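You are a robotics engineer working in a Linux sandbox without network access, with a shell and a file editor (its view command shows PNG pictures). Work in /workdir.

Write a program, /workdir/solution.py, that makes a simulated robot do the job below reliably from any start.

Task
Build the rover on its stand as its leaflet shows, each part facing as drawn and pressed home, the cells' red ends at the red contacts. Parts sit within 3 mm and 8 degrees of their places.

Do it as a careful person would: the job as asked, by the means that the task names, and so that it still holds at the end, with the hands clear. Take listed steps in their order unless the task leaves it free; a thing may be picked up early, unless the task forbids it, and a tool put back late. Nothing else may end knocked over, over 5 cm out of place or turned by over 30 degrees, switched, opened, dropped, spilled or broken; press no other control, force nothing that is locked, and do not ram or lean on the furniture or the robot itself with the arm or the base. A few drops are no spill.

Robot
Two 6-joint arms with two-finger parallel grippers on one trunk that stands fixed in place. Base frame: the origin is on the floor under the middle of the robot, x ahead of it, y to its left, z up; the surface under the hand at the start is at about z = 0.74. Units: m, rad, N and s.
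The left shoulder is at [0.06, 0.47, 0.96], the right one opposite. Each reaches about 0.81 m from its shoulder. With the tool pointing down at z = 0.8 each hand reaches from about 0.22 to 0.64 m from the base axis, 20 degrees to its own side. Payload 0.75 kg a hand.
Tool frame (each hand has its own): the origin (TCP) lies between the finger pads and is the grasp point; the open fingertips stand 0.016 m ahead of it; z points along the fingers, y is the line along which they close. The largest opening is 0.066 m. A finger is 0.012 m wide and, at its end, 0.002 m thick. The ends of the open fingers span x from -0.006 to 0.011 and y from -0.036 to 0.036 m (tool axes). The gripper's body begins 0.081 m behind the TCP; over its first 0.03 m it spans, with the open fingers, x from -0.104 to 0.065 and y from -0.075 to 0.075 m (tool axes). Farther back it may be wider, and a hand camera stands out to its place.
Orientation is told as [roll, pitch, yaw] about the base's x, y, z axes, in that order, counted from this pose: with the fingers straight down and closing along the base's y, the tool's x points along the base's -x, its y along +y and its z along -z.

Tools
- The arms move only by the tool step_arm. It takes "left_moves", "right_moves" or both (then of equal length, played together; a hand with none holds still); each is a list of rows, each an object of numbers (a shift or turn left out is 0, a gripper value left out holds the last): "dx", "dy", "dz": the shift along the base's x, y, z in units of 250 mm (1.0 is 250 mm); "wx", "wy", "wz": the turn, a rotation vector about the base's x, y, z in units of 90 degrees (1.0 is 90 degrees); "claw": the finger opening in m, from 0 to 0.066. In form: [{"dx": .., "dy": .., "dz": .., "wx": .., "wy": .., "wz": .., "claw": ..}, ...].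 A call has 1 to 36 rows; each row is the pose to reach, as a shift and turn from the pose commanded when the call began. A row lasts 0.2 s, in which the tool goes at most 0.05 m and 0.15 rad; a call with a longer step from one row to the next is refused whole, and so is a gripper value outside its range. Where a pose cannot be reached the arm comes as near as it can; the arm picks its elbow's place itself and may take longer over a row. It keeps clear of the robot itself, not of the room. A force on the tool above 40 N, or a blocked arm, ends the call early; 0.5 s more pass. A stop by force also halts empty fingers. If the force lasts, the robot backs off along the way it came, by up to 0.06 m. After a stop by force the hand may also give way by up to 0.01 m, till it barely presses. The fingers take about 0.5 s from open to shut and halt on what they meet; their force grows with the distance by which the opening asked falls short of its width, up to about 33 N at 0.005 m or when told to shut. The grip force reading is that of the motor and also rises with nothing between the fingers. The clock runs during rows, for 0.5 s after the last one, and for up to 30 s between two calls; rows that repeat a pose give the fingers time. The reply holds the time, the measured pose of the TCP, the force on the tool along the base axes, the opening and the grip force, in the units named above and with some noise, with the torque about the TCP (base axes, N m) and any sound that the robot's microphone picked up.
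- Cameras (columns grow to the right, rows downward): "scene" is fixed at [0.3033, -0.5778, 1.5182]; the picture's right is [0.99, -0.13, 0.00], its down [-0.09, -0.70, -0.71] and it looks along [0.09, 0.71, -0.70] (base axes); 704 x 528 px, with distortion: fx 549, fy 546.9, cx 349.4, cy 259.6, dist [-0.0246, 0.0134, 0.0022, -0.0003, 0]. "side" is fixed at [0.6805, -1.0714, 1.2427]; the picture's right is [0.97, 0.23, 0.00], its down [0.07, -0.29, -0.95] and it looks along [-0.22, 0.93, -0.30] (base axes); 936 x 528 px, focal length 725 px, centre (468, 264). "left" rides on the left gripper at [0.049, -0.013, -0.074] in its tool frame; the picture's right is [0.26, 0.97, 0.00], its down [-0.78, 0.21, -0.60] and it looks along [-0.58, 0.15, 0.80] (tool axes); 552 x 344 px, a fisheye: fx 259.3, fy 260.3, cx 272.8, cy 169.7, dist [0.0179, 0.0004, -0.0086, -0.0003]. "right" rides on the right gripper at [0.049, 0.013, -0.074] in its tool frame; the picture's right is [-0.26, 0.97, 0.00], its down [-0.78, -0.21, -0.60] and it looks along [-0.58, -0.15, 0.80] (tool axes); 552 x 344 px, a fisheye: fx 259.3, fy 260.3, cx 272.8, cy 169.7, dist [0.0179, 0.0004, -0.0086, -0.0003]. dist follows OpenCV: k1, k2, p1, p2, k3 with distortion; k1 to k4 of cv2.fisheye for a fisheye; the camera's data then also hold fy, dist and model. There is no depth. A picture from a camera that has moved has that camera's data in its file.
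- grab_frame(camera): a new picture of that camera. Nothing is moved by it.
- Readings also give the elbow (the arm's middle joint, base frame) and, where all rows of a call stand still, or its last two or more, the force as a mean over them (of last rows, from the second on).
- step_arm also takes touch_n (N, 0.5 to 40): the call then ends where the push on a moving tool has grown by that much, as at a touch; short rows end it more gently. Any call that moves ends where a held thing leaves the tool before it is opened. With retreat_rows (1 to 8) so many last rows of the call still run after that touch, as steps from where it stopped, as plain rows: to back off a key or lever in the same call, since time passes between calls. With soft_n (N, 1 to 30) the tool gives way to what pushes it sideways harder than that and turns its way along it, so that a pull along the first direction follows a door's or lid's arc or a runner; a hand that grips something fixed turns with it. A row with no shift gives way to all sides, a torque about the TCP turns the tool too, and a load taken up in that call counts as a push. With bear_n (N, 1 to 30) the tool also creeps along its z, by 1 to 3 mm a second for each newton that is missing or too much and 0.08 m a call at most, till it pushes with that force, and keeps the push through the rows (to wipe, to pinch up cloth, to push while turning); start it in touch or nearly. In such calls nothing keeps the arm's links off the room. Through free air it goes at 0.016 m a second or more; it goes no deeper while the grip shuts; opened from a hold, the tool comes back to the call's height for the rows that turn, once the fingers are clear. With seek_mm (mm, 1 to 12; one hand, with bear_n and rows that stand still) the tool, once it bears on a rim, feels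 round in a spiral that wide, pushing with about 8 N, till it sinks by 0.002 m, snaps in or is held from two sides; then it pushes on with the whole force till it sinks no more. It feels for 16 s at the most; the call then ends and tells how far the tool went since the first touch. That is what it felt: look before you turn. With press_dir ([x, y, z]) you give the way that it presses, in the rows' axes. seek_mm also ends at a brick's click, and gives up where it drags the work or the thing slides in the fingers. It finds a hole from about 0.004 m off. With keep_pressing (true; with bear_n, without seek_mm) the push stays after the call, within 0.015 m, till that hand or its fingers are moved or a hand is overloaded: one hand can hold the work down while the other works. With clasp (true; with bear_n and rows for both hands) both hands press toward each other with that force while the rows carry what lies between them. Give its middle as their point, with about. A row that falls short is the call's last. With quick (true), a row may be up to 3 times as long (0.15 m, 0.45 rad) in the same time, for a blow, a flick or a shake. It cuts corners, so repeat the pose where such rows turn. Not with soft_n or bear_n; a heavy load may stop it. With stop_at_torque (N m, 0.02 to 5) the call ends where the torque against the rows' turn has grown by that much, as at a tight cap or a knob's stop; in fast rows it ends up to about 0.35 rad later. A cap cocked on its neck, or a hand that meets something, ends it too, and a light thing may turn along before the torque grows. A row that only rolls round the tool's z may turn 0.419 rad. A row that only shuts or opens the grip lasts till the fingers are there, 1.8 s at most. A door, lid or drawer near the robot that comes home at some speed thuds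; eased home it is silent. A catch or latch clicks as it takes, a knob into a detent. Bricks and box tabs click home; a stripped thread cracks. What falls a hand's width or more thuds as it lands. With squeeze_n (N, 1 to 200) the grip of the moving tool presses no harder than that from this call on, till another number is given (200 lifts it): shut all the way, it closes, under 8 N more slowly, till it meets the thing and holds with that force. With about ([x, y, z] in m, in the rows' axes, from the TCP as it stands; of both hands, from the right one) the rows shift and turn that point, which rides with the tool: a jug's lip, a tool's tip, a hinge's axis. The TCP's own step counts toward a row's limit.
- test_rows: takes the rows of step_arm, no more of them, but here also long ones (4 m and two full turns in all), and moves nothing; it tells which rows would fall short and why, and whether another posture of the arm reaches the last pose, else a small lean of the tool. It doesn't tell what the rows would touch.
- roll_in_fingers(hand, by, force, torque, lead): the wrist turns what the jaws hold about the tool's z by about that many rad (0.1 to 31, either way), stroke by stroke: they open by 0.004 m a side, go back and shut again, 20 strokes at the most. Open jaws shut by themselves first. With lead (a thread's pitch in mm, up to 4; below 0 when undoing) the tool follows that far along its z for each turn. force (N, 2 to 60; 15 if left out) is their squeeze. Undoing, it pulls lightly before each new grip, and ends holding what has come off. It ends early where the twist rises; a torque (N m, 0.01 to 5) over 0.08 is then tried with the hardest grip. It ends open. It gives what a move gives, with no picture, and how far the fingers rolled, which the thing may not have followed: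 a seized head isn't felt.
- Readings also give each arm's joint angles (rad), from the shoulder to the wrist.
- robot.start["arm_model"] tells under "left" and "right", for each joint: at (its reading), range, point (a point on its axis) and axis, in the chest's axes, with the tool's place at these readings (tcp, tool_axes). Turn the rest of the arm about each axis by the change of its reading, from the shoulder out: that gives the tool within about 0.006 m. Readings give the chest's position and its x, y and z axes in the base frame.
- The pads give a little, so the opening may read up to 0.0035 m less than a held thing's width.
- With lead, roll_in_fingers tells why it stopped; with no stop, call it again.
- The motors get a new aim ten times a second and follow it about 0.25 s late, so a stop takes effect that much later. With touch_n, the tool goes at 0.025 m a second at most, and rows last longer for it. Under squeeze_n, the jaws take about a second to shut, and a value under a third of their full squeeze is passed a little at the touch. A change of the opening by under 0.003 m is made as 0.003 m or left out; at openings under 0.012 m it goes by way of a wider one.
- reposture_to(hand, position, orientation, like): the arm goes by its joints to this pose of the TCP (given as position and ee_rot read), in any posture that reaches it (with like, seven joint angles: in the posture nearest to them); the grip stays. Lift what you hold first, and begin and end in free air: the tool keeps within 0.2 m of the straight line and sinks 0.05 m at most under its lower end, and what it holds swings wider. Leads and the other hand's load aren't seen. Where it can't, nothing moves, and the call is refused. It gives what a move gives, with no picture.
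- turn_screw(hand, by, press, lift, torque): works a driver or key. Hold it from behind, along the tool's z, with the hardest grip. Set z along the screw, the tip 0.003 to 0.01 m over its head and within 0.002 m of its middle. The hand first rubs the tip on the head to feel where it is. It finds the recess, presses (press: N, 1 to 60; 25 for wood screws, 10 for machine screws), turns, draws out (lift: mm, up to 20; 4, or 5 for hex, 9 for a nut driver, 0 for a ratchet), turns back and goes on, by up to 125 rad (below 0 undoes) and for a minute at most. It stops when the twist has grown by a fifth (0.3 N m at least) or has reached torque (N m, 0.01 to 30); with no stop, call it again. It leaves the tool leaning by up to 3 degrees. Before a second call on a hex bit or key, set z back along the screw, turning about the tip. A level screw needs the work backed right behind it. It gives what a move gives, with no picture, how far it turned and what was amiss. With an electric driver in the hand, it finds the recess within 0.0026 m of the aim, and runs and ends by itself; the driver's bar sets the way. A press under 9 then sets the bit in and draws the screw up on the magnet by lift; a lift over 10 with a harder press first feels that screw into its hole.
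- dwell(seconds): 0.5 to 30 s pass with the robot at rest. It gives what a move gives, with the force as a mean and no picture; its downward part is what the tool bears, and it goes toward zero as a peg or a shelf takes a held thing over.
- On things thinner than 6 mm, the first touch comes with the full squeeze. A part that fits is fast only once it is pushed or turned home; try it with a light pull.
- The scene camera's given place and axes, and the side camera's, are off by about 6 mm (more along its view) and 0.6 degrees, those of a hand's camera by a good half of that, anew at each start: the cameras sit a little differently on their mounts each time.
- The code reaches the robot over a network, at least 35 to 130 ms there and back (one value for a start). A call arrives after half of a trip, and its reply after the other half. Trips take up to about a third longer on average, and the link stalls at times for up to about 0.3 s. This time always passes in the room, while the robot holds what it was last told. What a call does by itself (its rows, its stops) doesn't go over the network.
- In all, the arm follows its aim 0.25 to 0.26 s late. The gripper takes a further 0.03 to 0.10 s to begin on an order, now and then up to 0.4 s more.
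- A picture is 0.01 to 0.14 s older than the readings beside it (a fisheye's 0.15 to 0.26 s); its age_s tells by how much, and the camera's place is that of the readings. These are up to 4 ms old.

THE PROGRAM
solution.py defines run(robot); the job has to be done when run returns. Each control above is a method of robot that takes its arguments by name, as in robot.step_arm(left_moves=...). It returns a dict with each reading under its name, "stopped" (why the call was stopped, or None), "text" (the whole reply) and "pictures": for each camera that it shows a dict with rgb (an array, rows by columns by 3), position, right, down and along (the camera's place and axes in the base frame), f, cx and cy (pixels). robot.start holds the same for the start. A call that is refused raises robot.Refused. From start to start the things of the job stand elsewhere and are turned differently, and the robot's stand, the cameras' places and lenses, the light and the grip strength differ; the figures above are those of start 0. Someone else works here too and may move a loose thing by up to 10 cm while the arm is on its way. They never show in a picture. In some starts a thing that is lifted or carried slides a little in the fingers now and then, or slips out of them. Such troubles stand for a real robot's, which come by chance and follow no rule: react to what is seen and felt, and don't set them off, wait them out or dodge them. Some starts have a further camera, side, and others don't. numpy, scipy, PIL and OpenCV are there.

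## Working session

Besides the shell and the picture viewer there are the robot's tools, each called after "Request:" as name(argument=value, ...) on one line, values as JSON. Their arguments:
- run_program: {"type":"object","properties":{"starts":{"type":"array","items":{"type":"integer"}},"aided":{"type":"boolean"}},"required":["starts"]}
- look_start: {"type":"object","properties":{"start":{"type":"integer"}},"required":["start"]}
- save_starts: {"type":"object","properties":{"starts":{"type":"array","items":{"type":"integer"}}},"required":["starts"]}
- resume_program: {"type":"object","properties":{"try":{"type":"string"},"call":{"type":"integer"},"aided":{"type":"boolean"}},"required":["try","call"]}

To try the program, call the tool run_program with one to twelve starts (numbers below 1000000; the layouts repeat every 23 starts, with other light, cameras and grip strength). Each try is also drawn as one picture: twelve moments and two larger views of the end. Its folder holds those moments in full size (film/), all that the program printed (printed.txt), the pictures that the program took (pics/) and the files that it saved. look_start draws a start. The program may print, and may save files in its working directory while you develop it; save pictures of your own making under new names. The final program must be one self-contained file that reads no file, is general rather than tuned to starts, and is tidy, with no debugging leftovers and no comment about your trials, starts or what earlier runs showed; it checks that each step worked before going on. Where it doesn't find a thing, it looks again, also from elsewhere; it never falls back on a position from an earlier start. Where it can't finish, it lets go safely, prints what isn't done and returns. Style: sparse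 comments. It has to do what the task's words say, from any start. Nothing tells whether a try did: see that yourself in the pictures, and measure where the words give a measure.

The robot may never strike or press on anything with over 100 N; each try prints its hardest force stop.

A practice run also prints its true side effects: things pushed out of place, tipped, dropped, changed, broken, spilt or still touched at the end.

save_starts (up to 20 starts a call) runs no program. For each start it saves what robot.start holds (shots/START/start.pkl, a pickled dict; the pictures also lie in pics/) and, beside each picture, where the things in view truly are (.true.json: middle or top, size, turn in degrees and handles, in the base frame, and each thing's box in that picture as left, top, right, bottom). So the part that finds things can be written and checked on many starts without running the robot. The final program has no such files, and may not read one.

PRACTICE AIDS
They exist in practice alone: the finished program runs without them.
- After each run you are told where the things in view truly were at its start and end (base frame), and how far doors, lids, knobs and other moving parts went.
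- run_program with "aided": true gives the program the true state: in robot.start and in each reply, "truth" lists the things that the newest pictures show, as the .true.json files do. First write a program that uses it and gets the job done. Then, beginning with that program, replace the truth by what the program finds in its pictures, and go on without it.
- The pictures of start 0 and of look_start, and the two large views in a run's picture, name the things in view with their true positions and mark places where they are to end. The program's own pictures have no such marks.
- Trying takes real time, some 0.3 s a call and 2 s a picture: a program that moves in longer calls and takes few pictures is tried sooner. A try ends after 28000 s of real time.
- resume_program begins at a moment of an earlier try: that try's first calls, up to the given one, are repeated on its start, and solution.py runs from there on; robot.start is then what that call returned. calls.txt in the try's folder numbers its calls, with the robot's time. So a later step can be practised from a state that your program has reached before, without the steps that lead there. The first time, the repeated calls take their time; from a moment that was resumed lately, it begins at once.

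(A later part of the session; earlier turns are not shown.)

```bash
cd /workdir && cat src/j_build.py
```

```text
# ---------------------------------------------------------------- handling parts

class Dropped(Trouble):
    """A part has left the fingers."""


class Handler(Finder):
    """Picks parts up, regrasps them and sets them down."""

    @staticmethod
    def held(part):
        return part.holder.tool @ part.grip

    @staticmethod
    def close_on(arm, part, seen, G, width, skew=(0, 0)):
        """From the standoff: moves the fingers round a part seen at this pose and shuts them; gives the grip."""
        T = skewed(seen @ G, skew)
        if not arm.glide(T @ pose((0, 0, -15)), 0.3) or arm.creep(T, PAD, T[:3, 2], 7) > 2.5:
            raise Trouble(f"the fingers can't get round the {part.name}")
        error = between(pose(PAD), inv(G) @ inv(seen) @ arm.tool @ pose(PAD)) * (1, 0, 1, 0, 1, 0)
        arm.grip(0)
        dbg("closed", part.name, error[[0, 2]], "gap %.1f of %.1f" % (arm.gap, width), arm.reading("grasp_force"))
        if not max(0.9 * width - 2.5, 0.15) < arm.gap < width + 3:
            raise Trouble(f"the {part.name} isn't between the fingers")
        return inv(G @ nudged(pose(PAD), error) @ pose(-PAD))

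    def let_go(self, arm, T):
        """Opens the fingers as far as there is room, leaving their part at pose T, and draws the hand back."""
        part, opening = arm.load, arm.gap + np.array([16, 12, 9, 6.0])
        arm.load = part.holder = None
        roomy = clearance(self.obstacles(part), *hand_at(np.array([arm.tool] * 4), opening, arm.side)) > 1
        part.T = T
        arm.grip(opening[roomy.argmax() if roomy.any() else -1])
        self.withdraw(arm)

    def withdraw(self, arm):
        tool = arm.tool
        ways = [STANDOFF * unit(k * EZ - tool[:3, 2]) for k in (0, 0.4, 1, 3)]
        rooms = [self.room(arm, np.array([arm.joints(shifted(tool, way * k)) for k in (0.25, 0.5, 1)])).min()
                 if np.isfinite(arm.strain(shifted(tool, way)[None])[1][0]) else -np.inf for way in ways]
        arm.glide(shifted(tool, ways[np.argmax(np.minimum(rooms, 1) - np.arange(4) * 0.3)]), 0.2)

    def fetch(self, part, seat, lift):
        """Picks a part up from where it was just examined."""
        seen, part.T = part.T, shifted(part.T, -self.sunk(part) * EZ)
        for cost, arm, G, width, skew in Plan(self, part, seat).picks()[:10]:
            self.park(self.other(arm))
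            T, opening = skewed(part.T @ G, skew), width + OPEN + 0.3 * np.abs(skew).sum()
            route = self.route(arm, arm.joints(T @ BACK), opening)
            dbg("pick", part.name, arm.name, "cost %.1f" % cost, skew, width, G[:3, 2], apply(G, PAD), "sunk %.1f" % (seen - part.T)[2, 3], "" if route else "NO ROUTE")
            if route:
                break
        else:
            raise Trouble(f"the {part.name} can't be reached")
        try:
            if not arm.follow(route, claw=opening):
                raise Trouble("the arm was stopped on its way")
            seen, score = self.match(part, seen, [self.look(arm, part)], (2, 2, 1), (2, 2, 4))
            if score < FAINTEST:
                raise Trouble(f"the {part.name} isn't where it was seen")
            part.grip = self.close_on(arm, part, seen, G, width, skew)
        except Trouble:
            arm.shunned.append(T)
            arm.grip(opening)
            self.withdraw(arm)
            raise
        arm.load, part.holder, part.width, part.likeness = part, arm, width, score
        arm.glide(shifted(arm.tool, lift), 0.2)
        try:
            self.check_grip(arm)
        except Dropped:
            arm.shunned.append(T)
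            raise

    def check_grip(self, arm, witness=None):
        """Looks at how the part sits in the fingers, with the other hand's camera too if that is the witness."""
        part = arm.load
        pictures = [self.look(hand, part) for hand in (witness, arm) if hand]
        pictures, tool = [p for p in pictures[:-1] if p.sighted] + pictures[-1:], arm.tool
        alone, T = len(pictures) == 1, tool @ part.grip
        seen, score = self.match(part, T, pictures, (2, 0.5, 1.5) if alone else 2.5, (2, 6, 2) if alone else (3, 6, 3), tool[:3, :3])
        if score < 0.6 * part.likeness or not alone:
            wider = self.match(part, T, pictures, (6, 1.5, 6), (6, 25, 6), tool[:3, :3])
            seen, score = wider if wider[1] > score + 0.1 else (seen, score)
        dbg("grip" if alone else "watch", part.name, "%.2f" % score, "gap %.1f" % arm.gap, ang(between(part.grip @ pose(part.kind.tip), inv(tool) @ seen @ pose(part.kind.tip))), "BLIND" * bool(witness and alone))
        if arm.gap < 0.6 and (part.width > 3 or score < FAINTEST):
            part.T, self.jolted = T, True
            arm.load = part.holder = None
            raise Dropped(f"the {part.name} has slipped out")
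        if score > 0.1:
            part.grip, part.likeness = inv(tool) @ seen, score if alone else part.likeness

    def carry(self, arm, T):
        """Brings the held part to a pose."""
        self.travel(arm, arm.joints(T @ inv(arm.load.grip)), pace=0.7)
        self.check_grip(arm)

    def hand_over(self, giver, T, G, width):
        part, taker = giver.load, self.other(giver)
        self.carry(giver, T)
        self.travel(taker, taker.joints(self.held(part) @ G @ BACK), width + OPEN)
        seen, score = self.match(part, self.held(part), [self.look(taker, part)], 2, 2)
        try:
            if score < FAINTEST:
                raise Trouble(f"the {taker.name} hand can't make out the {part.name}")
            grip = self.close_on(taker, part, seen, G, width)
        except Trouble:
            taker.grip(width + OPEN)
            taker.glide(taker.tool @ BACK, 0.3)
            raise
        giver.grip(part.width + OPEN)
        giver.load, taker.load = None, part
        part.holder, part.grip, part.width, part.likeness = taker, grip, width, score
        giver.glide(giver.tool @ BACK, 0.2)
        giver.glide(giver.tool @ BACK)
        self.park(giver)
        self.check_grip(taker)

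    def set_down(self, arm, T):
        part = arm.load
        self.carry(arm, shifted(T, 30 * EZ))
        arm.glide(shifted(T, 8 * EZ) @ inv(part.grip), 0.3)
        arm.creep(shifted(T, -1.5 * EZ) @ inv(part.grip), apply(part.grip, part.shape.middle), -EZ)
        self.let_go(arm, self.held(part))


# ---------------------------------------------------------------- building

SNAP_FORCE, HOLD_FORCE, STEPS = 28, 10, 18
FOOTING = (-65.7, 80.3)
RESTS = np.array([(74, 0), (42.6, 7), (42.6, -7), (13.1, 0), (-26.9, 10), (-26.9, -10)])


class Builder(Handler):
    """Sets the parts in and presses them home."""

    def place(self, seat, like, height=0.0):
        return shifted(self.rover @ seat.T @ like, -height * seat.push)

    def touch(self, arm, spots, costs, way, avoid=None):
        """Sets the shut fingertips on the best of these spots; gives the point of the tool that touches."""
        Ts, tips, costs = touches(arm, spots, costs, way, self.obstacles(), avoid)
        for T, tip, cost in zip(Ts[:40:4], tips[::4], costs[::4]):
            route = self.route(arm, arm.joints(shifted(T, -30 * way)), 0)
            if route and arm.follow(route, claw=0):
                self.look(arm)
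                dbg("touch", arm.name, apply(T, tip), T[:3, 2], "cost %.1f" % cost)
                if arm.glide(shifted(T, -8 * way), 0.3):
                    arm.creep(shifted(T, 5 * way), tip, way, 5)
                    return tip
        raise Trouble(f"the {arm.name} hand finds no way to press")

    def lift_off(self, arm, point, way):
        arm.ease(point, way)
        arm.glide(shifted(arm.tool, -30 * way), 0.2)

    def swept(self, arm, seat):
        """Spheres that fill the room which an arm takes as it works at a seat."""
        tools = [shifted(arm.tool, k * seat.push) for k in (-20, 0, seat.depth + 12)]
        centres, radii = self.bulk(arm, np.array([arm.joints(T) for T in tools]))
        return centres.reshape(-1, 3), np.tile(radii, len(tools))

    @contextlib.contextmanager
    def steadied(self, worker, seat):
        """Holds the chassis down with the other hand where a push on this seat could tip it."""
        arm, x, tip = self.other(worker), (self.rover @ seat.T)[0, 3], None
        if not FOOTING[0] < x < FOOTING[1] - 5:
            spots = apply(self.rover, np.c_[RESTS, np.full(len(RESTS), 200)])
            spots[:, 2] -= [cast(self.bodies(), spot + (0, 2, 0), -EZ[None])[0][0] for spot in spots]
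            reach = np.maximum(spots[:, 0] - FOOTING[0] if x < 0 else FOOTING[1] - spots[:, 0], 1)
            try:
                tip = self.touch(arm, spots, (130 / reach) ** 2, -EZ, self.swept(worker, seat))
            except Trouble:
                dbg("no hold")
                if x < FOOTING[0] - 5:
                    raise
        try:
            for _ in range(5):
                if tip is not None and arm.push(-EZ) < HOLD_FORCE - 1:
                    arm.bear(HOLD_FORCE + 1, tip, -EZ)
            yield
        finally:
            if tip is not None:
                self.lift_off(arm, tip, -EZ)

    def watch(self, arm, seat, eyes):
        """Looks at the held part from a second side too, another one than the last of these eyes."""
        part, helper = arm.load, self.other(arm)
        marks = apply(self.held(part), np.vstack([part.skin[:6], [part.kind.tip] * 3]))
        with contextlib.suppress(Trouble):
            self.go_to_view(helper, marks, 160 + part.shape.radius / 3, elevation=35, but=[part],
                            unlike=[(arm.tool @ arm.mount)[:3, 3]] + eyes[-1:], avoid=self.swept(arm, seat))
            eyes.append((helper.tool @ helper.mount)[:3, 3])
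            dbg("  eyes", length(eyes[-1] - marks.mean(0)), np.degrees(np.arccos(unit(eyes[-1] - marks.mean(0)) @ unit((arm.tool @ arm.mount)[:3, 3] - marks.mean(0)))))
        self.check_grip(arm, helper)

    def line_up(self, arm, seat, like, eyes):
        """Holds the part just off its socket."""
        part = arm.load
        for again in (False, True, True):
            if not arm.glide(self.place(seat, like, seat.depth + 10) @ inv(part.grip), 0.2):
                raise Trouble("the arm was stopped on its way")
            grip = part.grip
            if again:
                self.check_grip(arm, self.other(arm))
            else:
                self.watch(arm, seat, eyes)
            if (np.array(part.kind.gap(grip, part.grip)) < (2.5, 2.5 * DEG)).all():
                return

    def drive(self, arm, seat, like):
        """Feels for the socket and, once the part stands in it, presses it in."""
        part, snaps = arm.load, self.link.snaps
        point, T = apply(part.grip, part.kind.tip), self.place(seat, like) @ inv(part.grip)
        for radius in (1.5, 3.0, 0):
            left = arm.creep(T, point, seat.push, seat.depth)
            dbg("  feel", apply(arm.tool, point) - apply(T, point), "push %.1f" % arm.push(seat.push), arm.force)
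            if left < seat.inside or self.link.snaps > snaps:
                return self.press(arm, point, seat.push, left, snaps)
            if radius:
                arm.wiggle(radius, point, seat.push)
        arm.ease(point, seat.push)

    def press(self, arm, point, way, travel, snaps):
        """Pushes ever harder until a part has snapped home since that count, then eases off."""
        begin, full, self.jolted = apply(arm.tool, point), 0, True
        for _ in range(20):
            moved = apply(arm.tool, point) - begin
            dbg("  press", moved, "push %.1f" % arm.push(way), arm.force, self.link.snaps - snaps)
            full += arm.push(way) > SNAP_FORCE - 2
            if self.link.snaps > snaps or full > 2 or length(np.cross(moved, way)) > 5 or moved @ way > travel + 3 + 0.2 * arm.push(way):
                break
            arm.bear(SNAP_FORCE, point, way)
        arm.ease(point, way)
        dbg("  eased", apply(arm.tool, point) - begin, "push %.1f" % arm.push(way), arm.force)

    def perched(self, part, seat, T):
        """Whether a part at pose T stands in its socket."""
        goal = self.place(seat, pose())
        error = apply(T, part.kind.tip) - apply(goal, part.kind.tip)
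        return (part.kind.gap(T, goal)[1] < 8 * DEG and length(np.cross(error, seat.push)) < 2.2
                and -3 < -error @ seat.push < seat.inside + 0.5)

    def settle(self, part, seat):
        part.seat, part.T = seat, self.place(seat, pose())

    def insert(self, arm, seat, like):
        """Sets the held part in its socket and lets go once it has snapped home or stands there safely."""
        part, snaps, eyes = arm.load, self.link.snaps, []
        self.carry(arm, self.place(seat, like, seat.depth + 25))
        for attempt in range(3):
            self.line_up(arm, seat, like, eyes)
            dbg("peck", part.name, attempt)
            try:
                with self.steadied(arm, seat):
                    self.drive(arm, seat, like)
            except Trouble as trouble:
                dbg("!", trouble)
                arm.ease(PAD, seat.push)
            if self.link.snaps == snaps:
                self.watch(arm, seat, eyes)
                dbg("unsnapped", part.name, ang(between(self.place(seat, like) @ pose(part.kind.tip), self.held(part) @ pose(part.kind.tip))))
            if self.link.snaps > snaps or self.perched(part, seat, self.held(part)):
                self.let_go(arm, self.held(part))
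                if self.link.snaps > snaps:
                    self.settle(part, seat)
                self.look(arm)
                dbg_after(self, arm, part, seat, like)
                return
            arm.glide(shifted(arm.tool, -(seat.depth + 5) * seat.push), 0.1)
        arm.shunned.append(self.place(seat, like) @ inv(part.grip))
        raise Trouble(f"the {part.name} doesn't go in")

    def press_home(self, part, seat):
        """Presses a part that stands in its socket home with the fingertips."""
        goal, snaps = self.place(seat, pose()), self.link.snaps
        height = (apply(goal, part.kind.tip) - apply(part.T, part.kind.tip)) @ seat.push
        spots, costs = apply(goal, seat.tops) - height * seat.push, np.zeros(len(seat.tops))
        arm = min(self.arms, key=lambda arm: touches(arm, spots, costs, seat.push, self.obstacles())[2].min(initial=99))
        self.park(self.other(arm))
        part.pressed += 1
        tip = self.touch(arm, spots, costs, seat.push)
        arm.shunned.append(arm.tool)
        try:
            with self.steadied(arm, seat):
                self.press(arm, tip, seat.push, max(height, 0) + 1, snaps)
        finally:
            self.lift_off(arm, tip, seat.push)
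            if self.link.snaps > snaps:
                self.settle(part, seat)
        self.look(arm)
        dbg("pressed home", part.name, bool(part.seat), "%.1f" % height)

    def take(self, part, seat):
        """Picks a loose part up, or presses it home if it stands in its socket."""
        self.examine(part)
        if not self.perched(part, seat, part.T):
            return self.fetch(part, seat, 30 * EZ)
        shift, turn = part.kind.gap(part.T, self.place(seat, pose()))
        dbg("perched", part.name, "%.1f %.1f" % (shift, turn / DEG), part.pressed)
        if part.pressed < 2:
            self.press_home(part, seat)
        elif shift < 2 and turn < 4 * DEG:
            self.settle(part, seat)
        else:
            self.fetch(part, seat, -(seat.depth + 12) * seat.push)

    def forward(self, part, seat):
        """Seats a held part, or has it grasped anew where that is the better way."""
        arm, G, plan = part.holder, inv(part.grip), Plan(self, part, seat)
        direct, part.pressed = plan.seating(arm, G[None], np.array([part.width]), 1.5)[0], 0
        ways = [(direct.min(), self.insert, (seat, part.kind.symmetries[direct.argmin()]))]
        if direct.min() > RELAY:
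            for _ in range(3):
                ways += [(cost, self.hand_over, rest) for cost, *rest in plan.meetings(arm, G, part.width)[:1]]
                ways += [(cost, self.set_down, rest) for cost, *rest in plan.relays(arm, G, part.width)[:1]]
                if min(way[0] for way in ways) < np.inf:
                    break
                plan.sweep({arm: plan.grasps.costs for arm in self.arms})
        cost, action, arguments = min(ways, key=lambda way: way[0])
        dbg("next", part.name, arm.name, [(way[1].__name__, round(float(way[0]), 1)) for way in ways])
        self.park(self.other(arm))
        if np.isfinite(cost):
            action(arm, *arguments)
        else:
            self.put_aside(arm, plan)

    def put_aside(self, arm, plan):
        for flat in (True, False):
            costs, Ts = plan.lay_downs(arm, inv(arm.load.grip), arm.load.width, flat)
            if len(costs):
                return self.set_down(arm, Ts[costs.argmin()])
        raise Trouble(f"no place to leave the {arm.load.name}")

    def fill(self, seat):
        """Brings a part to a seat, with a little less room to spare after each setback."""
        self.leeway, shaken, reason = 0.0, False, "it doesn't go in"
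        for arm in self.arms:
            arm.shunned = []
        for _ in range(STEPS):
            spare = [part for part in self.parts if part.name == seat.name and not part.seat]
            part = min(spare, key=lambda part: -1 if part.holder else np.inf if part.T is None else length(part.middle - seat.T[:3, 3]))
            if part.T is None:
                self.survey()
                if all(part.T is None for part in spare):
                    raise Trouble(f"no {seat.name} is in sight")
                continue
            try:
                if shaken and part.holder:
                    self.check_grip(part.holder)
                shaken = False
                (self.forward if part.holder else self.take)(part, seat)
            except (Missing, Dropped) as trouble:
                dbg("!!", trouble)
                near, part.T, reason = part.middle, None, trouble
                self.survey(near)
            except Trouble as trouble:
                dbg("!!", trouble)
                self.leeway, shaken, reason = min(self.leeway + 0.5, 2), True, trouble
            if part.seat:
                return
        raise Trouble(reason)

    def finish(self):
        """Lays down whatever is still held and takes the hands away."""
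        for arm in sorted(self.arms, key=lambda arm: bool(arm.load)):
            with contextlib.suppress(Trouble):
                if arm.load:
                    self.put_aside(arm, Plan(self, arm.load, next(seat for seat in SEATS if seat.name == arm.load.name)))
            with contextlib.suppress(Trouble):
                self.park(arm)


def run(robot):
    builder = Builder(robot, [Part(seat.name) for seat in SEATS])
    try:
        builder.survey(pictures=builder.set_up())
        for seat in SEATS:
            builder.fill(seat)
    except Trouble as trouble:
        print(f"Not finished: {trouble}. Not in place:", ", ".join(part.name for part in builder.parts if not part.seat))
    builder.finish()
```

```bash
cd /workdir && cat t_fuse.py && cat t_dev.py && cat build.py
```

```text
def torques(arm):
    J = arm.motors.jacobian(arm.q)
    return -(arm.force @ J[:3] / 1000 + arm.reading("torque") @ J[3:])
def lean(arm, rest, force, point, way, rub=0.0):
    J = arm.jacobian(point)[:3] / 1000
    change = GIVE * (force * way @ J + BIG * rest - torques(arm))
    across = swing(EZ, way)[:, :2]
    circle = [GIVE * (rub * across @ (np.cos(a), np.sin(a)) @ J) for a in np.arange(12) * 40 * DEG + RANDOM.uniform(0, 7)] if rub else []
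    arm.inch(change / 2, change, *(change + c for c in circle), change)
def builtin(arm, way, n, **k):
    d = unit((arm.motors.jacobian(arm.q) @ np.linalg.solve(arm.jacobian(PAD), np.r_[way, 0, 0, 0]))[:3])
    r = arm.link.step(**{arm.name + "_moves": [dict(dx=0)] * n}, press_dir=d.tolist(), **k)
    q = arm.q; arm.aim = q - arm.sag(q) + np.array([13.8, 4.2, 3.3, 14, 7.6, 30]) / 1000 * torques(arm)
    dbg("     builtin", r["stopped"], extra(r))
class Done(Exception): pass
def experiment(self, arm, seat, like):
    part, snaps, eyes = arm.load, self.link.snaps, []
    self.carry(arm, self.place(seat, like, seat.depth + 25))
    offs = [(0, 0), (1, 0), (-1, 0), (0, 1), (0, -1), (0, 0)]
    def truth():
        t = [t for t in DEV["pics"][-1]["truth"] + DEV["pics"][-2]["truth"] if "fuse" in t["name"]]
        return (np.array(t[0]["centre"]) * 1000, t[0]["yaw"], t[0]["tilt"]) if t else None
    def seen():
        grip, likeness = part.grip, part.likeness
        self.check_grip(arm, self.other(arm)); e = ang(between(self.place(seat, like) @ pose(part.kind.tip), self.held(part) @ pose(part.kind.tip)))
        part.grip, part.likeness = grip, likeness
        return e
    for k, (how, off) in enumerate([(h, o) for pair in ("BA", "DC") for o in offs for h in pair]):
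        self.line_up(arm, seat, like, eyes)
        point, T0 = apply(part.grip, part.kind.tip), self.place(seat, like) @ inv(part.grip)
        T = shifted(T0, np.r_[off, 0])
        def state(tag): dbg("X", k, how, off, tag, apply(arm.tool, point) - apply(T0, point), "push %.1f" % arm.push(-EZ), arm.force, torques(arm) * 10); return (apply(arm.tool, point) - apply(T0, point))[2]
        try:
            arm.creep(shifted(T, 10 * EZ), point, -EZ); rest = torques(arm)
            arm.creep(T, point, -EZ, seat.depth)
            left = state("touch"); dbg("X   seen", seen(), truth())
            if how == "A":
                for radius in (1.5, 3.0):
                    if left > 4.3: arm.wiggle(radius, point, -EZ); arm.creep(T, point, -EZ, seat.depth); left = state("wiggle")
            if how == "B":
                for force, rub in ((6, 0), (7, 0), (7, 1.5), (7, 2.5), (8, 3.5)):
                    if left > 4.3: lean(arm, rest, force, point, -EZ, rub); left = state("lean %.1f" % rub)
            if how == "C" and left > 4.3: builtin(arm, -EZ, 3, bear_n=4, seek_mm=3); left = state("seek")
            if how == "D" and left > 4.3: builtin(arm, -EZ, 15, bear_n=5, soft_n=1); left = state("soft")
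            dbg("X   END", how, off, "%.1f" % left, seen(), truth())
            if self.link.snaps > snaps: break
            lean(arm, 0 * rest, 0, point, -EZ); state("eased")
        except Trouble as t: dbg("X !", t)
        if self.link.snaps > snaps: break
        arm.glide(shifted(arm.tool, 12 * EZ), 0.1)
    raise Done()
Builder.insert = experiment
def _run(robot):
    builder = Builder(robot, [Part(seat.name) for seat in SEATS])
    builder.survey(pictures=builder.set_up())
    builder.fill(SEATS[2])
import pickle, time, re, traceback, os
np.set_printoptions(precision=1, suppress=True, linewidth=250)
DEV = dict(b=None, lines=[], pics=[], matches=[], calls=[], shots=[], truth={}, failed=[])
def ang(step): return np.array(step) * [1, 1, 1, 57.3, 57.3, 57.3]
def extra(r):
    return " | ".join(l for l in r["text"].split("\n") if not re.match(r"(t|left_[a-z_ ]+|right_[a-z_ ]+|chest [a-z]+|.* joints allow a turn.*|stops so far):", l))[:300]
def dbg(*a):
    b = DEV["b"]
    line = "%4.0f c%d p%d " % (b.link.reply["t"], len(DEV["calls"]), len(DEV["pics"]) - 1) + " ".join(str(x) for x in a)
    open("dbg.txt", "a").write(line + "\n")
def dbg_match(part, T, found, pictures, outlines, score):
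    ims = []
    for picture, outline in zip(pictures, outlines):
        X = apply(found, part.shape.middle); c = picture.project(X)[0]; r = 1.25 * part.shape.radius * picture.focal[0] / length(X - picture.T[:3, 3]) + 12; k = 260 / (2 * r)
        M = np.array([[k, 0, 130 - k * c[0]], [0, k, 130 - k * c[1]]]); im = cv2.warpAffine((255 * (picture.rgb / 255.) ** .65).astype(np.uint8), M, (260, 260), flags=cv2.INTER_CUBIC)
        for uv, a in list(zip(outline.pixels @ M[:, :2].T + M[:, 2], outline.weights)): cv2.circle(im, tuple((uv * 16).astype(int)), 10, (0, 255, 0) if a > .4 else (255, 0, 255), -1, cv2.LINE_AA, 4)
        text = "p%d %s %.2f w%.2f" % (len(DEV["pics"]) - 1, part.name, score, outline.weights.mean() if len(outline.weights) else 0)
        cv2.putText(im, text, (3, 14), 0, .42, (0, 0, 0), 3); cv2.putText(im, text, (3, 14), 0, .42, (255, 255, 0), 1); ims.append(im)
    os.makedirs("m", exist_ok=True); cv2.imwrite("m/%03d_%03d.jpg" % (len(DEV["pics"]) - 1, len(DEV["matches"])), np.hstack(ims)[..., ::-1])
    DEV["matches"].append(dict(pic=len(DEV["pics"]) - 1, name=part.name, prior=T, found=found, score=score, cam=[p.T for p in pictures], grey=[p.grey for p in pictures], w=[o.weights.mean() if len(o.weights) else 0 for o in outlines]))
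def dbg_after(b, arm, part, seat, like):
    pictures = [p for p in (b.look(hand, part) for hand in b.arms) if p.sighted]
    if pictures:
        seen, score = b.match(part, part.T, pictures, 2, 3); goal = b.place(seat, pose())
        dbg("after", part.name, bool(part.seat), len(pictures), "%.2f" % score, apply(seen, part.kind.tip) - apply(goal, part.kind.tip), "%.1f" % (part.kind.gap(seen, goal)[1] / DEG), "w", np.array(DEV["matches"][-1]["w"]) * 10)
class TimeUp(Exception): pass
_fill = Builder.fill
def _go_on(self, seat):
    try: _fill(self, seat)
    except Trouble as trouble:
        dbg("GAVE UP", seat.name, trouble); DEV["failed"].append(seat.name); self.finish()
        spare = [p for p in self.parts if p.name == seat.name and not p.seat]
        part = min(spare, key=lambda p: -1 if p.holder else np.inf if p.T is None else length(p.middle - seat.T[:3, 3])); part.seat = "abandoned"
        if part.holder: part.holder.grip(66); part.holder.load = part.holder = None; part.T = None
        if part.T is None: part.T = pose((0, 0, -500))
        if seat.name == "computer": raise
Builder.fill = _go_on
def dbg_step(arm, left, aside, turn, way):
    b = DEV["b"]
    open("steps.txt", "a").write("%4.0f c%d %s left %.1f aside %s turn %s push %.1f F %s lag %s\n" % (b.link.reply["t"], len(DEV["calls"]), arm.name, left, aside, turn * 57.3, arm.push(way), arm.force, arm.lag * 1e3))
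def dbg_sight(arm, b, T, outline, doubt):
    open("sight.txt", "a").write("%4.0f p%d %s doubt %.1f jolted %d step %s n %.0f w %.2f\n" % (b.link.reply["t"], len(DEV["pics"]) - 1, arm.name, doubt, b.jolted, ang(between(b.rover, T)), outline.weights.sum(), outline.weights.mean() if len(outline.weights) else 0))
class Spy:
    def __init__(s, robot): s.r, s.start, s.Refused = robot, robot.start, robot.Refused
    def step_arm(s, **k):
        r = s.r.step_arm(**k); DEV["calls"].append((k, {a: v for a, v in r.items() if a not in ("pictures", "truth")})); DEV["shots"].append([a.aim for a in DEV["b"].arms])
        if r["t"] > 2700: raise TimeUp()
        if r["stopped"] or re.search("heard|reach|crack|clear|short", extra(r)): dbg("  ~", r["stopped"], extra(r))
        return r
    def grab_frame(s, camera):
        r = s.r.grab_frame(camera=camera); b = DEV["b"]; DEV["calls"].append((camera, None)); d = r["pictures"][camera]
        DEV["pics"].append(dict(cam=camera, data={k: v for k, v in d.items() if k != "rgb"}, jpg=cv2.imencode(".png", d["rgb"])[1], truth=r.get("truth"), q=[a.q for a in b.arms], gap=[a.gap for a in b.arms], tool=[a.tool for a in b.arms],
                                mount=[a.mount for a in b.arms], scene=b.scene_camera, rover=b.rover, easel=[T for _, T in b.easel], parts=[(p.name, p.T, p.holder and p.holder.name, p.grip, bool(p.seat)) for p in b.parts]))
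        return r
_run, _init = run, Bench.__init__
def _spy_init(self, robot, parts):
    DEV["b"] = self; _init(self, robot, parts)
Bench.__init__ = _spy_init
def run(robot):
    t0 = time.process_time()
    try: _run(Spy(robot))
    except Exception: print(traceback.format_exc()[-900:])
    b = DEV["b"]
    print("t %.0f cpu %.0f pics %d calls %d seated %d" % (b.link.reply["t"], time.process_time() - t0, len(DEV["pics"]), len(DEV["calls"]), sum(isinstance(p.seat, Seat) for p in b.parts)), DEV["failed"])
    pickle.dump(dict(aims=DEV["shots"], pics=DEV["pics"], matches=DEV["matches"], calls=DEV["calls"], arms=[dict(mount=a.mount, shoulder=a.chain.shoulder, heading=a.chain.heading, sightings=a.calibration.sightings) for a in b.arms]), open("log.pkl", "wb"))
import sys,glob
def source(): return ''.join(open(f).read() for f in sorted(glob.glob('/workdir/src/*.py')))
if __name__=='__main__':
    s=source()
    for f in sys.argv[1:]: s+='\n\n'+open(f).read()
    open('/workdir/solution.py','w').write(s); compile(s,'solution.py','exec'); print(len(s.split('\n')),'lines')
```

```bash
cd /workdir && cat src/f_bench.py
```

```text
# ---------------------------------------------------------------- the bench

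CHASSIS, FIXTURES, BENCH = Shape(chassis()), Shape(fixtures(), 2), Shape(bench(), 20)
LEAFLET, LEAFLET_FOOT, LEAFLET_LEAN = Shape(leaflet(), 5), Shape(leaflet_foot(), 10), pose(R=rot(30.5 * DEG * EY))
NEXT_STATION, PALM = Shape(next_station(), 100), Shape(palm(), 100)
STATION = [(CHASSIS, pose()), (FIXTURES, pose()), (BENCH, pose())]
looks_of = functools.cache(Looks)


@functools.cache
def finger_shape(gap, colour="blind"):
    return Shape(fingers(gap, colour), 1 if colour == "black" else 10)


def supporter(shape, clues, edge_share=1.0):
    """A function that scores poses of a shape by the mean support of several pictures."""
    def score(Ts, spread):
        total = 0
        for clue in clues:
            faces, edges = clue.scores(looks_of(shape), Ts, spread)
            total = total + faces + edge_share * edges
        return total / len(clues)
    return score


def find_station(picture):
    """How well the chassis shows, the station's pose in the base frame, and the picture posed in the station's."""
    picture = picture.posed(shifted(picture.T, (-450, 0, -740)), [(BENCH, pose())])
    score = supporter(CHASSIS, [Clues(picture, np.zeros(3), 600)])
    Ts = np.array([pose((x, y, 0), rot(EZ * yaw * DEG)) for x in range(-120, 121, 15)
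                   for y in range(-300, 301, 15) for yaw in (-15, 0, 15)])
    Ts = Ts[np.argsort(-score(Ts, 16))[:6]]
    Ts, scores = anneal(score, Ts, CHASSIS.middle, np.outer([12, 8, 5, 3, 2], (1, 1, 0.3)), np.outer([6, 4, 2, 1, 1], EZ))
    T = fit_edges(CHASSIS, Ts[0], [(picture, [])], belief(10, (0.6, 0.6, 3)), (4, 3, 2), gap=2)[0]
    eye, seen = picture.T[:3, 3], apply(T, 57 * EZ)
    seen = eye + (seen - eye) * (eye[2] - 57) / (eye[2] - seen[2])
    return scores[0], pose(seen + (450, 0, 683), rot(EZ * rotvec(T)[2])), picture.posed(inv(T) @ picture.T, STATION)


class Bench:
    """The two arms and what is known of the things around them."""

    def __init__(self, robot, parts):
        self.link = Link(robot)
        self.arms = [Arm(self.link, name) for name in ("left", "right")]
        self.parts, self.scene_camera, self.margin, self.leeway = parts, None, 45, 0.0
        self.easel = [(LEAFLET, pose((170, y, 0)) @ LEAFLET_LEAN) for y in (-200, 200)]
        self.rover, self.jolted, self.walls = pose(), False, [(NEXT_STATION, pose())]

    def other(self, arm):
        return self.arms[1 - self.arms.index(arm)]

    def bodies(self, *but):
        return [(CHASSIS, self.rover)] + STATION[1:] + self.easel + [
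            (part.shape, part.T) for part in self.parts if part.T is not None and not part.holder and part not in but]

    def obstacles(self, *but):
        return self.bodies(*but) + self.walls

    def hands(self, *but):
        """The hands and what they hold, as bodies."""
        found = []
        for arm in self.arms:
            tool = arm.tool
            if arm not in but:
                found += [(finger_shape(round(arm.gap) or -2), tool), (PALM, tool)]
            if arm.load and arm.load not in but:
                found.append((arm.load.shape, tool @ arm.load.grip))
        return found

    # ------------------------------------------------------------ moving

    def bulk(self, arm, q, gap=None):
        """Spheres that fill an arm's hand, forearm and load at many joint readings."""
        Ts = arm.chain.forward(q + arm.calibration.offsets)
        error = between(arm.chain.forward(q[0] + arm.calibration.offsets), arm.calibration.predict(q[0])[0])
        Ts[:, :3, 3] += error[:3]
        groups = [hand_at(Ts, arm.gap if gap is None else gap, arm.side), arm.limb(q)]
        if arm.load:
            points = apply(arm.load.grip, arm.load.skin)
            groups.append((points @ Ts[:, :3, :3].transpose(0, 2, 1) + Ts[:, None, :3, 3], np.ones(len(points))))
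        return np.concatenate([c for c, _ in groups], 1), np.concatenate([r for _, r in groups])

    def room(self, arm, q, gap=None):
        """Clearance from the bench, the things on it and the other arm."""
        centres, radii = self.bulk(arm, q, gap)
        other = self.other(arm)
        theirs, sizes = self.bulk(other, other.q[None])
        return np.min([clearance(self.obstacles(), centres, radii, self.margin + 5), arm.pedestal_room(q) - 8,
                       sphere_gap(centres, radii, theirs[0], sizes)], 0)

    def route(self, arm, goal, gap=None):
        """Joint waypoints that keep clear of everything, or None."""
        begin = arm.q
        ends = [self.room(arm, q[None], gap)[0] for q in (begin, goal)]
        lifts = [np.array([0, -a, b, 0, 0, 0]) for a, b in ((0, 0), (0.12, 0.04), (0.25, 0.15), (0.45, 0.4))]
        routes = [[begin, begin + a, goal + b, goal] for a in lifts for b in lifts]
        routes.sort(key=lambda r: np.abs(np.diff(r, axis=0)).sum())
        for _ in range(120):
            a, b = (lifts[RANDOM.integers(4)] + RANDOM.normal(size=6) * (0.1, 0.05, 0.15, 0.1, 0.15, 0) for _ in "ab")
            middle = (begin + goal) / 2
            middle[:3] += RANDOM.random() * (arm.home[:3] - middle[:3]) + lifts[RANDOM.integers(4)][:3]
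            routes.append([begin, begin + a * RANDOM.random(), middle, goal + b * RANDOM.random(), goal])
        best, fallback = -self.margin, None
        for route in routes:
            q = np.vstack([np.linspace(a, b, int((np.abs(b - a) * (40, 40, 30, 15, 15, 8)).max()) + 2) for a, b in zip(route, route[1:])])
            inner = np.array(route[1:-1])
            if (inner[:, 4] < min(0.2, begin[4])).any() or (inner[:, 2] < min(0.5, begin[2])).any() or (
                    np.abs(inner - JOINT_RANGE.mean(1)) > np.ptp(JOINT_RANGE, axis=1) / 2).any():
                continue
            tips = arm.chain.forward(q + arm.calibration.offsets)[:, :3, 3]
            way = np.r_[0, np.cumsum(length(np.diff(tips, axis=0)))]
            room = self.room(arm, q, gap)
            short = (room - np.minimum(self.margin, np.minimum(ends[0] + 0.2 * way, ends[1] + 0.2 * (way[-1] - way)) - 2)).min()
            if arm.load:
                overhang = np.maximum(-175 - tips[:, 0], tips[:, 1] - 390)
                short = min(short, -0.03 * (overhang.max() - max(overhang[0], overhang[-1], 0) - 5))
            if short >= 0:
                return route[1:]
            if short > best and room.min() >= min(6, min(ends) - 1):
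                best, fallback = short, route[1:]
        return fallback

    def travel(self, arm, goal, claw=None, pace=1.0):
        route = self.route(arm, goal, claw)
        if route is None:
            raise Trouble("no free way for the arm")
        if not arm.follow(route, pace, claw):
            raise Trouble("the arm was stopped on its way")

    @staticmethod
    def parked(arm):
        return np.abs(arm.q - arm.home)[:3].max() < 0.15

    def park(self, arm):
        if not self.parked(arm):
            self.travel(arm, np.r_[arm.home[:3], 0, arm.home[4], np.clip(arm.q[5], -1.5, 1.5)])

    # ------------------------------------------------------------ seeing

    def viewpoints(self, arm, marks, distance, elevation=60, unlike=(), but=(), avoid=None):
        """Joint readings from which the hand's camera has some spots in view, with their costs, best first."""
        marks, directions = np.atleast_2d(marks).astype(float), sphere_points(260)
        target, directions = marks.mean(0), directions[directions[:, 2] > 0.25]
        bodies = self.bodies(*but) + self.hands(arm, *but)
        hidden = np.mean([cast(bodies, mark, directions)[0] < distance for mark in marks], 0)
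        cost = 2 * np.abs(np.arcsin(directions[:, 2]) - elevation * DEG) + 6 * hidden
        for eye in unlike:
            cost += 4 * (directions @ unit(eye - target)) ** 6
        sight = swing((-0.36, -0.1 * arm.side, 1), EZ)
        R = np.array([swing(EZ, -d) for d in directions])[:, None] @ about(2, np.arange(16) * np.pi / 8) @ sight
        found = []
        for stretch in (1, 1.25, 1.6):
            Ts = poses((target + directions * distance * stretch)[:, None] - R @ arm.mount[:3, 3], R)
            q, strain = arm.strain(Ts)
            total = cost[:, None] + strain + 5 * (stretch - 1) + 0.5 * np.abs(q - arm.q).max(-1)
            found.append(np.c_[total.ravel(), q.reshape(-1, 6)])
        found = np.vstack(found)
        found = found[np.argsort(found[:, 0])[:np.isfinite(found[:, 0]).sum()]]
        for k in range(0, len(found), 200):
            some = found[k:k + 200]
            if avoid:
                some = some[sphere_gap(*self.bulk(arm, some[:, 1:], 66), *avoid) > 45]
            if len(some) > 3:
                some = some[self.room(arm, some[:, 1:], None if arm.load else 66) > 0.7 * self.margin]
            if len(some) > 3:
                return some[:, 1:], some[:, 0]
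        return [], [np.inf]

    def go_to_view(self, arm, marks, distance, **wishes):
        for q in self.viewpoints(arm, marks, distance, **wishes)[0][:12:3]:
            route = self.route(arm, q, None if arm.load else 66)
            if route and arm.follow(route, claw=None if arm.load else 66):
                return
        raise Trouble("no place to look from")

    def posed(self, arm, picture, q, *but):
        if arm.grey is not None:
            picture.grey = arm.grey
        tool = arm.calibration.predict(q)[0]
        picture.hands = self.hands(arm, *but) + [(finger_shape(round(arm.gap) or -2), tool)]
        picture = picture.posed(tool @ arm.mount, self.bodies(*but) + picture.hands)
        arm.grey = picture.grey
        return picture

    def look(self, arm, *but):
        """A picture from a hand; where it shows the chassis, it also teaches the arm where it is."""
        picture, q = self.link.picture(arm.name), arm.q
        picture.sighted = self.sight_chassis(arm, self.posed(arm, picture, q), q)
        return self.posed(arm, picture, q, *but)

    def sight_chassis(self, arm, picture, q):
        tool, covariance = arm.calibration.predict(q)
        if np.linalg.norm(picture.T[:3, 3] - CHASSIS.middle) > 450:
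            return False
        M = lever(self.rover[:3, 3] - tool[:3, 3])
        covariance = M @ covariance @ M.T
        doubt, T = np.sqrt(np.trace(covariance[:3, :3])), self.rover
        others = [body for body in picture.bodies if body[0] is not CHASSIS]
        slide = np.diag([25.0 * self.jolted, 0, 0, 0, 0, 0])
        if doubt > 6 or self.jolted:
            score = supporter(CHASSIS, [Clues(picture.posed(picture.T, [(BENCH, pose())] + picture.hands), CHASSIS.middle, 200)])
        if doubt > 6:
            Ts = np.array([nudged(T, step) for step in RANDOM.multivariate_normal(np.zeros(6), 1.5 * covariance, 600)])
            Ts = Ts[np.argsort(-score(Ts, 16))[:6]]
            T = anneal(score, Ts, CHASSIS.middle, (10, 8, 6, 4, 3, 2, 2, 1), (4, 3, 3, 2, 2, 1.5, 1, 1), 40)[0][0]
        starts = [T]
        if self.jolted:
            Ts = np.array([shifted(T, x * EX) for x in range(-24, 25, 2)])
            starts.append(Ts[score(Ts, 3).argmax()])
        widths = (8, 5, 3, 2) if doubt > 2.5 or self.jolted else (4, 2)
        fits = [fit_edges(CHASSIS, T, [(picture, others)], np.linalg.inv(2 * covariance + 4 * slide), widths, self.rover, 4) for T in starts]
        T, info, (outline,) = max(fits, key=lambda fit: fit[2][0].weights.sum())
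        dbg_sight(arm, self, T, outline, doubt)
        if outline.weights.sum() < 60 or outline.weights.mean() < 0.25:
            return False
        if self.jolted:
            noise = np.linalg.inv(info / 4 + belief(50, 20))
            self.slid(slide[0] @ np.linalg.solve(covariance + noise + slide, between(self.rover, T)))
        arm.calibration.add(q, self.rover @ inv(T) @ tool, M.T @ (info / 4) @ M)
        return True

    def slid(self, distance):
        """Notes that the chassis has slid along its stand."""
        dbg("slid %.1f" % distance)
        self.jolted = False
        if abs(distance) > 0.6:
            self.rover = shifted(self.rover, distance * EX)
            for part in self.parts:
                if part.seat:
                    part.T = shifted(part.T, distance * EX)

    def overview(self):
        picture = self.link.picture("scene")
        picture.hands = self.hands()
        return picture.posed(self.scene_camera, self.bodies() + picture.hands)

    # ------------------------------------------------------------ getting ready

    def set_up(self):
        """Finds the station and the easel and calibrates both arms; gives the pictures taken."""
        found = []
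        for turn in (0, 0.6, -0.6):
            for arm in self.arms:
                arm.follow([arm.home + (turn, 0, 0, 0, 0, 0)], claw=66)
            found.append(find_station(self.link.picture("scene")))
            dbg("station", turn, found[-1][0], found[-1][1][:3, 3])
            if found[-1][0] > 0.45:
                break
        score, origin, scene = max(found, key=lambda station: station[0])
        if score < 0.1:
            raise Trouble("the chassis isn't in sight")
        self.scene_camera = scene.T
        self.walls.append((Shape([box("blind", (PEDESTAL[0] - 300, 0), (300, 620), (600, PEDESTAL[1]))], 100), inv(origin)))
        for arm in self.arms:
            arm.set_origin(origin)
        pictures = [scene]
        for arm in self.arms:
            pictures += self.calibrate(arm)
            self.park(arm)
        self.find_easel(pictures)
        self.margin = 20
        return pictures

    def calibrate(self, arm):
        shots = []
        for x, distance, elevation in ((0, 250, 60), (-40, 220, 45), (30, 220, 60), (-30, 210, 75)):
            self.go_to_view(arm, (x, 0, 95), distance - 35, elevation=elevation, unlike=[p.T[:3, 3] for p, _ in shots])
            shots.append((self.posed(arm, self.link.picture(arm.name), arm.q), arm.q))
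        self.fit_mount(arm, [picture for picture, _ in shots])
        waiting = shots
        for _ in range(2):
            waiting = [(picture, q) for picture, q in waiting if not self.sight_chassis(arm, self.posed(arm, picture, q), q)]
        if len(waiting) > 2:
            raise Trouble(f"the {arm.name} hand can't make out the chassis")
        return [self.posed(arm, picture, q) for picture, q in shots]

    @staticmethod
    def fit_mount(arm, pictures):
        """Finds how the camera sits on the hand from the outline of the fingers."""
        views = [(picture.posed(arm.mount, []), []) for picture in pictures]
        T = fit_edges(finger_shape(66, "black"), pose(), views, belief(3, 0.3), (30, 16, 8, 4, 2), gap=4, rim=True)[0]
        arm.mount = inv(T) @ arm.mount

    def find_easel(self, pictures):
        score = supporter(LEAFLET, [Clues(picture.posed(picture.T, STATION), np.array([300.0, 0, 130]), 700) for picture in pictures])
        Ts = np.array([pose((x, y, 0), rot(EZ * yaw * DEG)) @ LEAFLET_LEAN for x in range(150, 351, 20)
                       for y in range(-250, 251, 25) for yaw in (-20, -10, 0, 10, 20)])
        Ts = Ts[np.argsort(-score(Ts, 30))[:4]]
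        T = anneal(score, Ts, np.zeros(3), np.outer([20, 12, 8, 5, 3], (1, 1, 0)), np.outer([6, 4, 2, 1, 1], EZ))[0][0]
        self.easel = [(LEAFLET, T), (LEAFLET_FOOT, T @ inv(LEAFLET_LEAN))]
```

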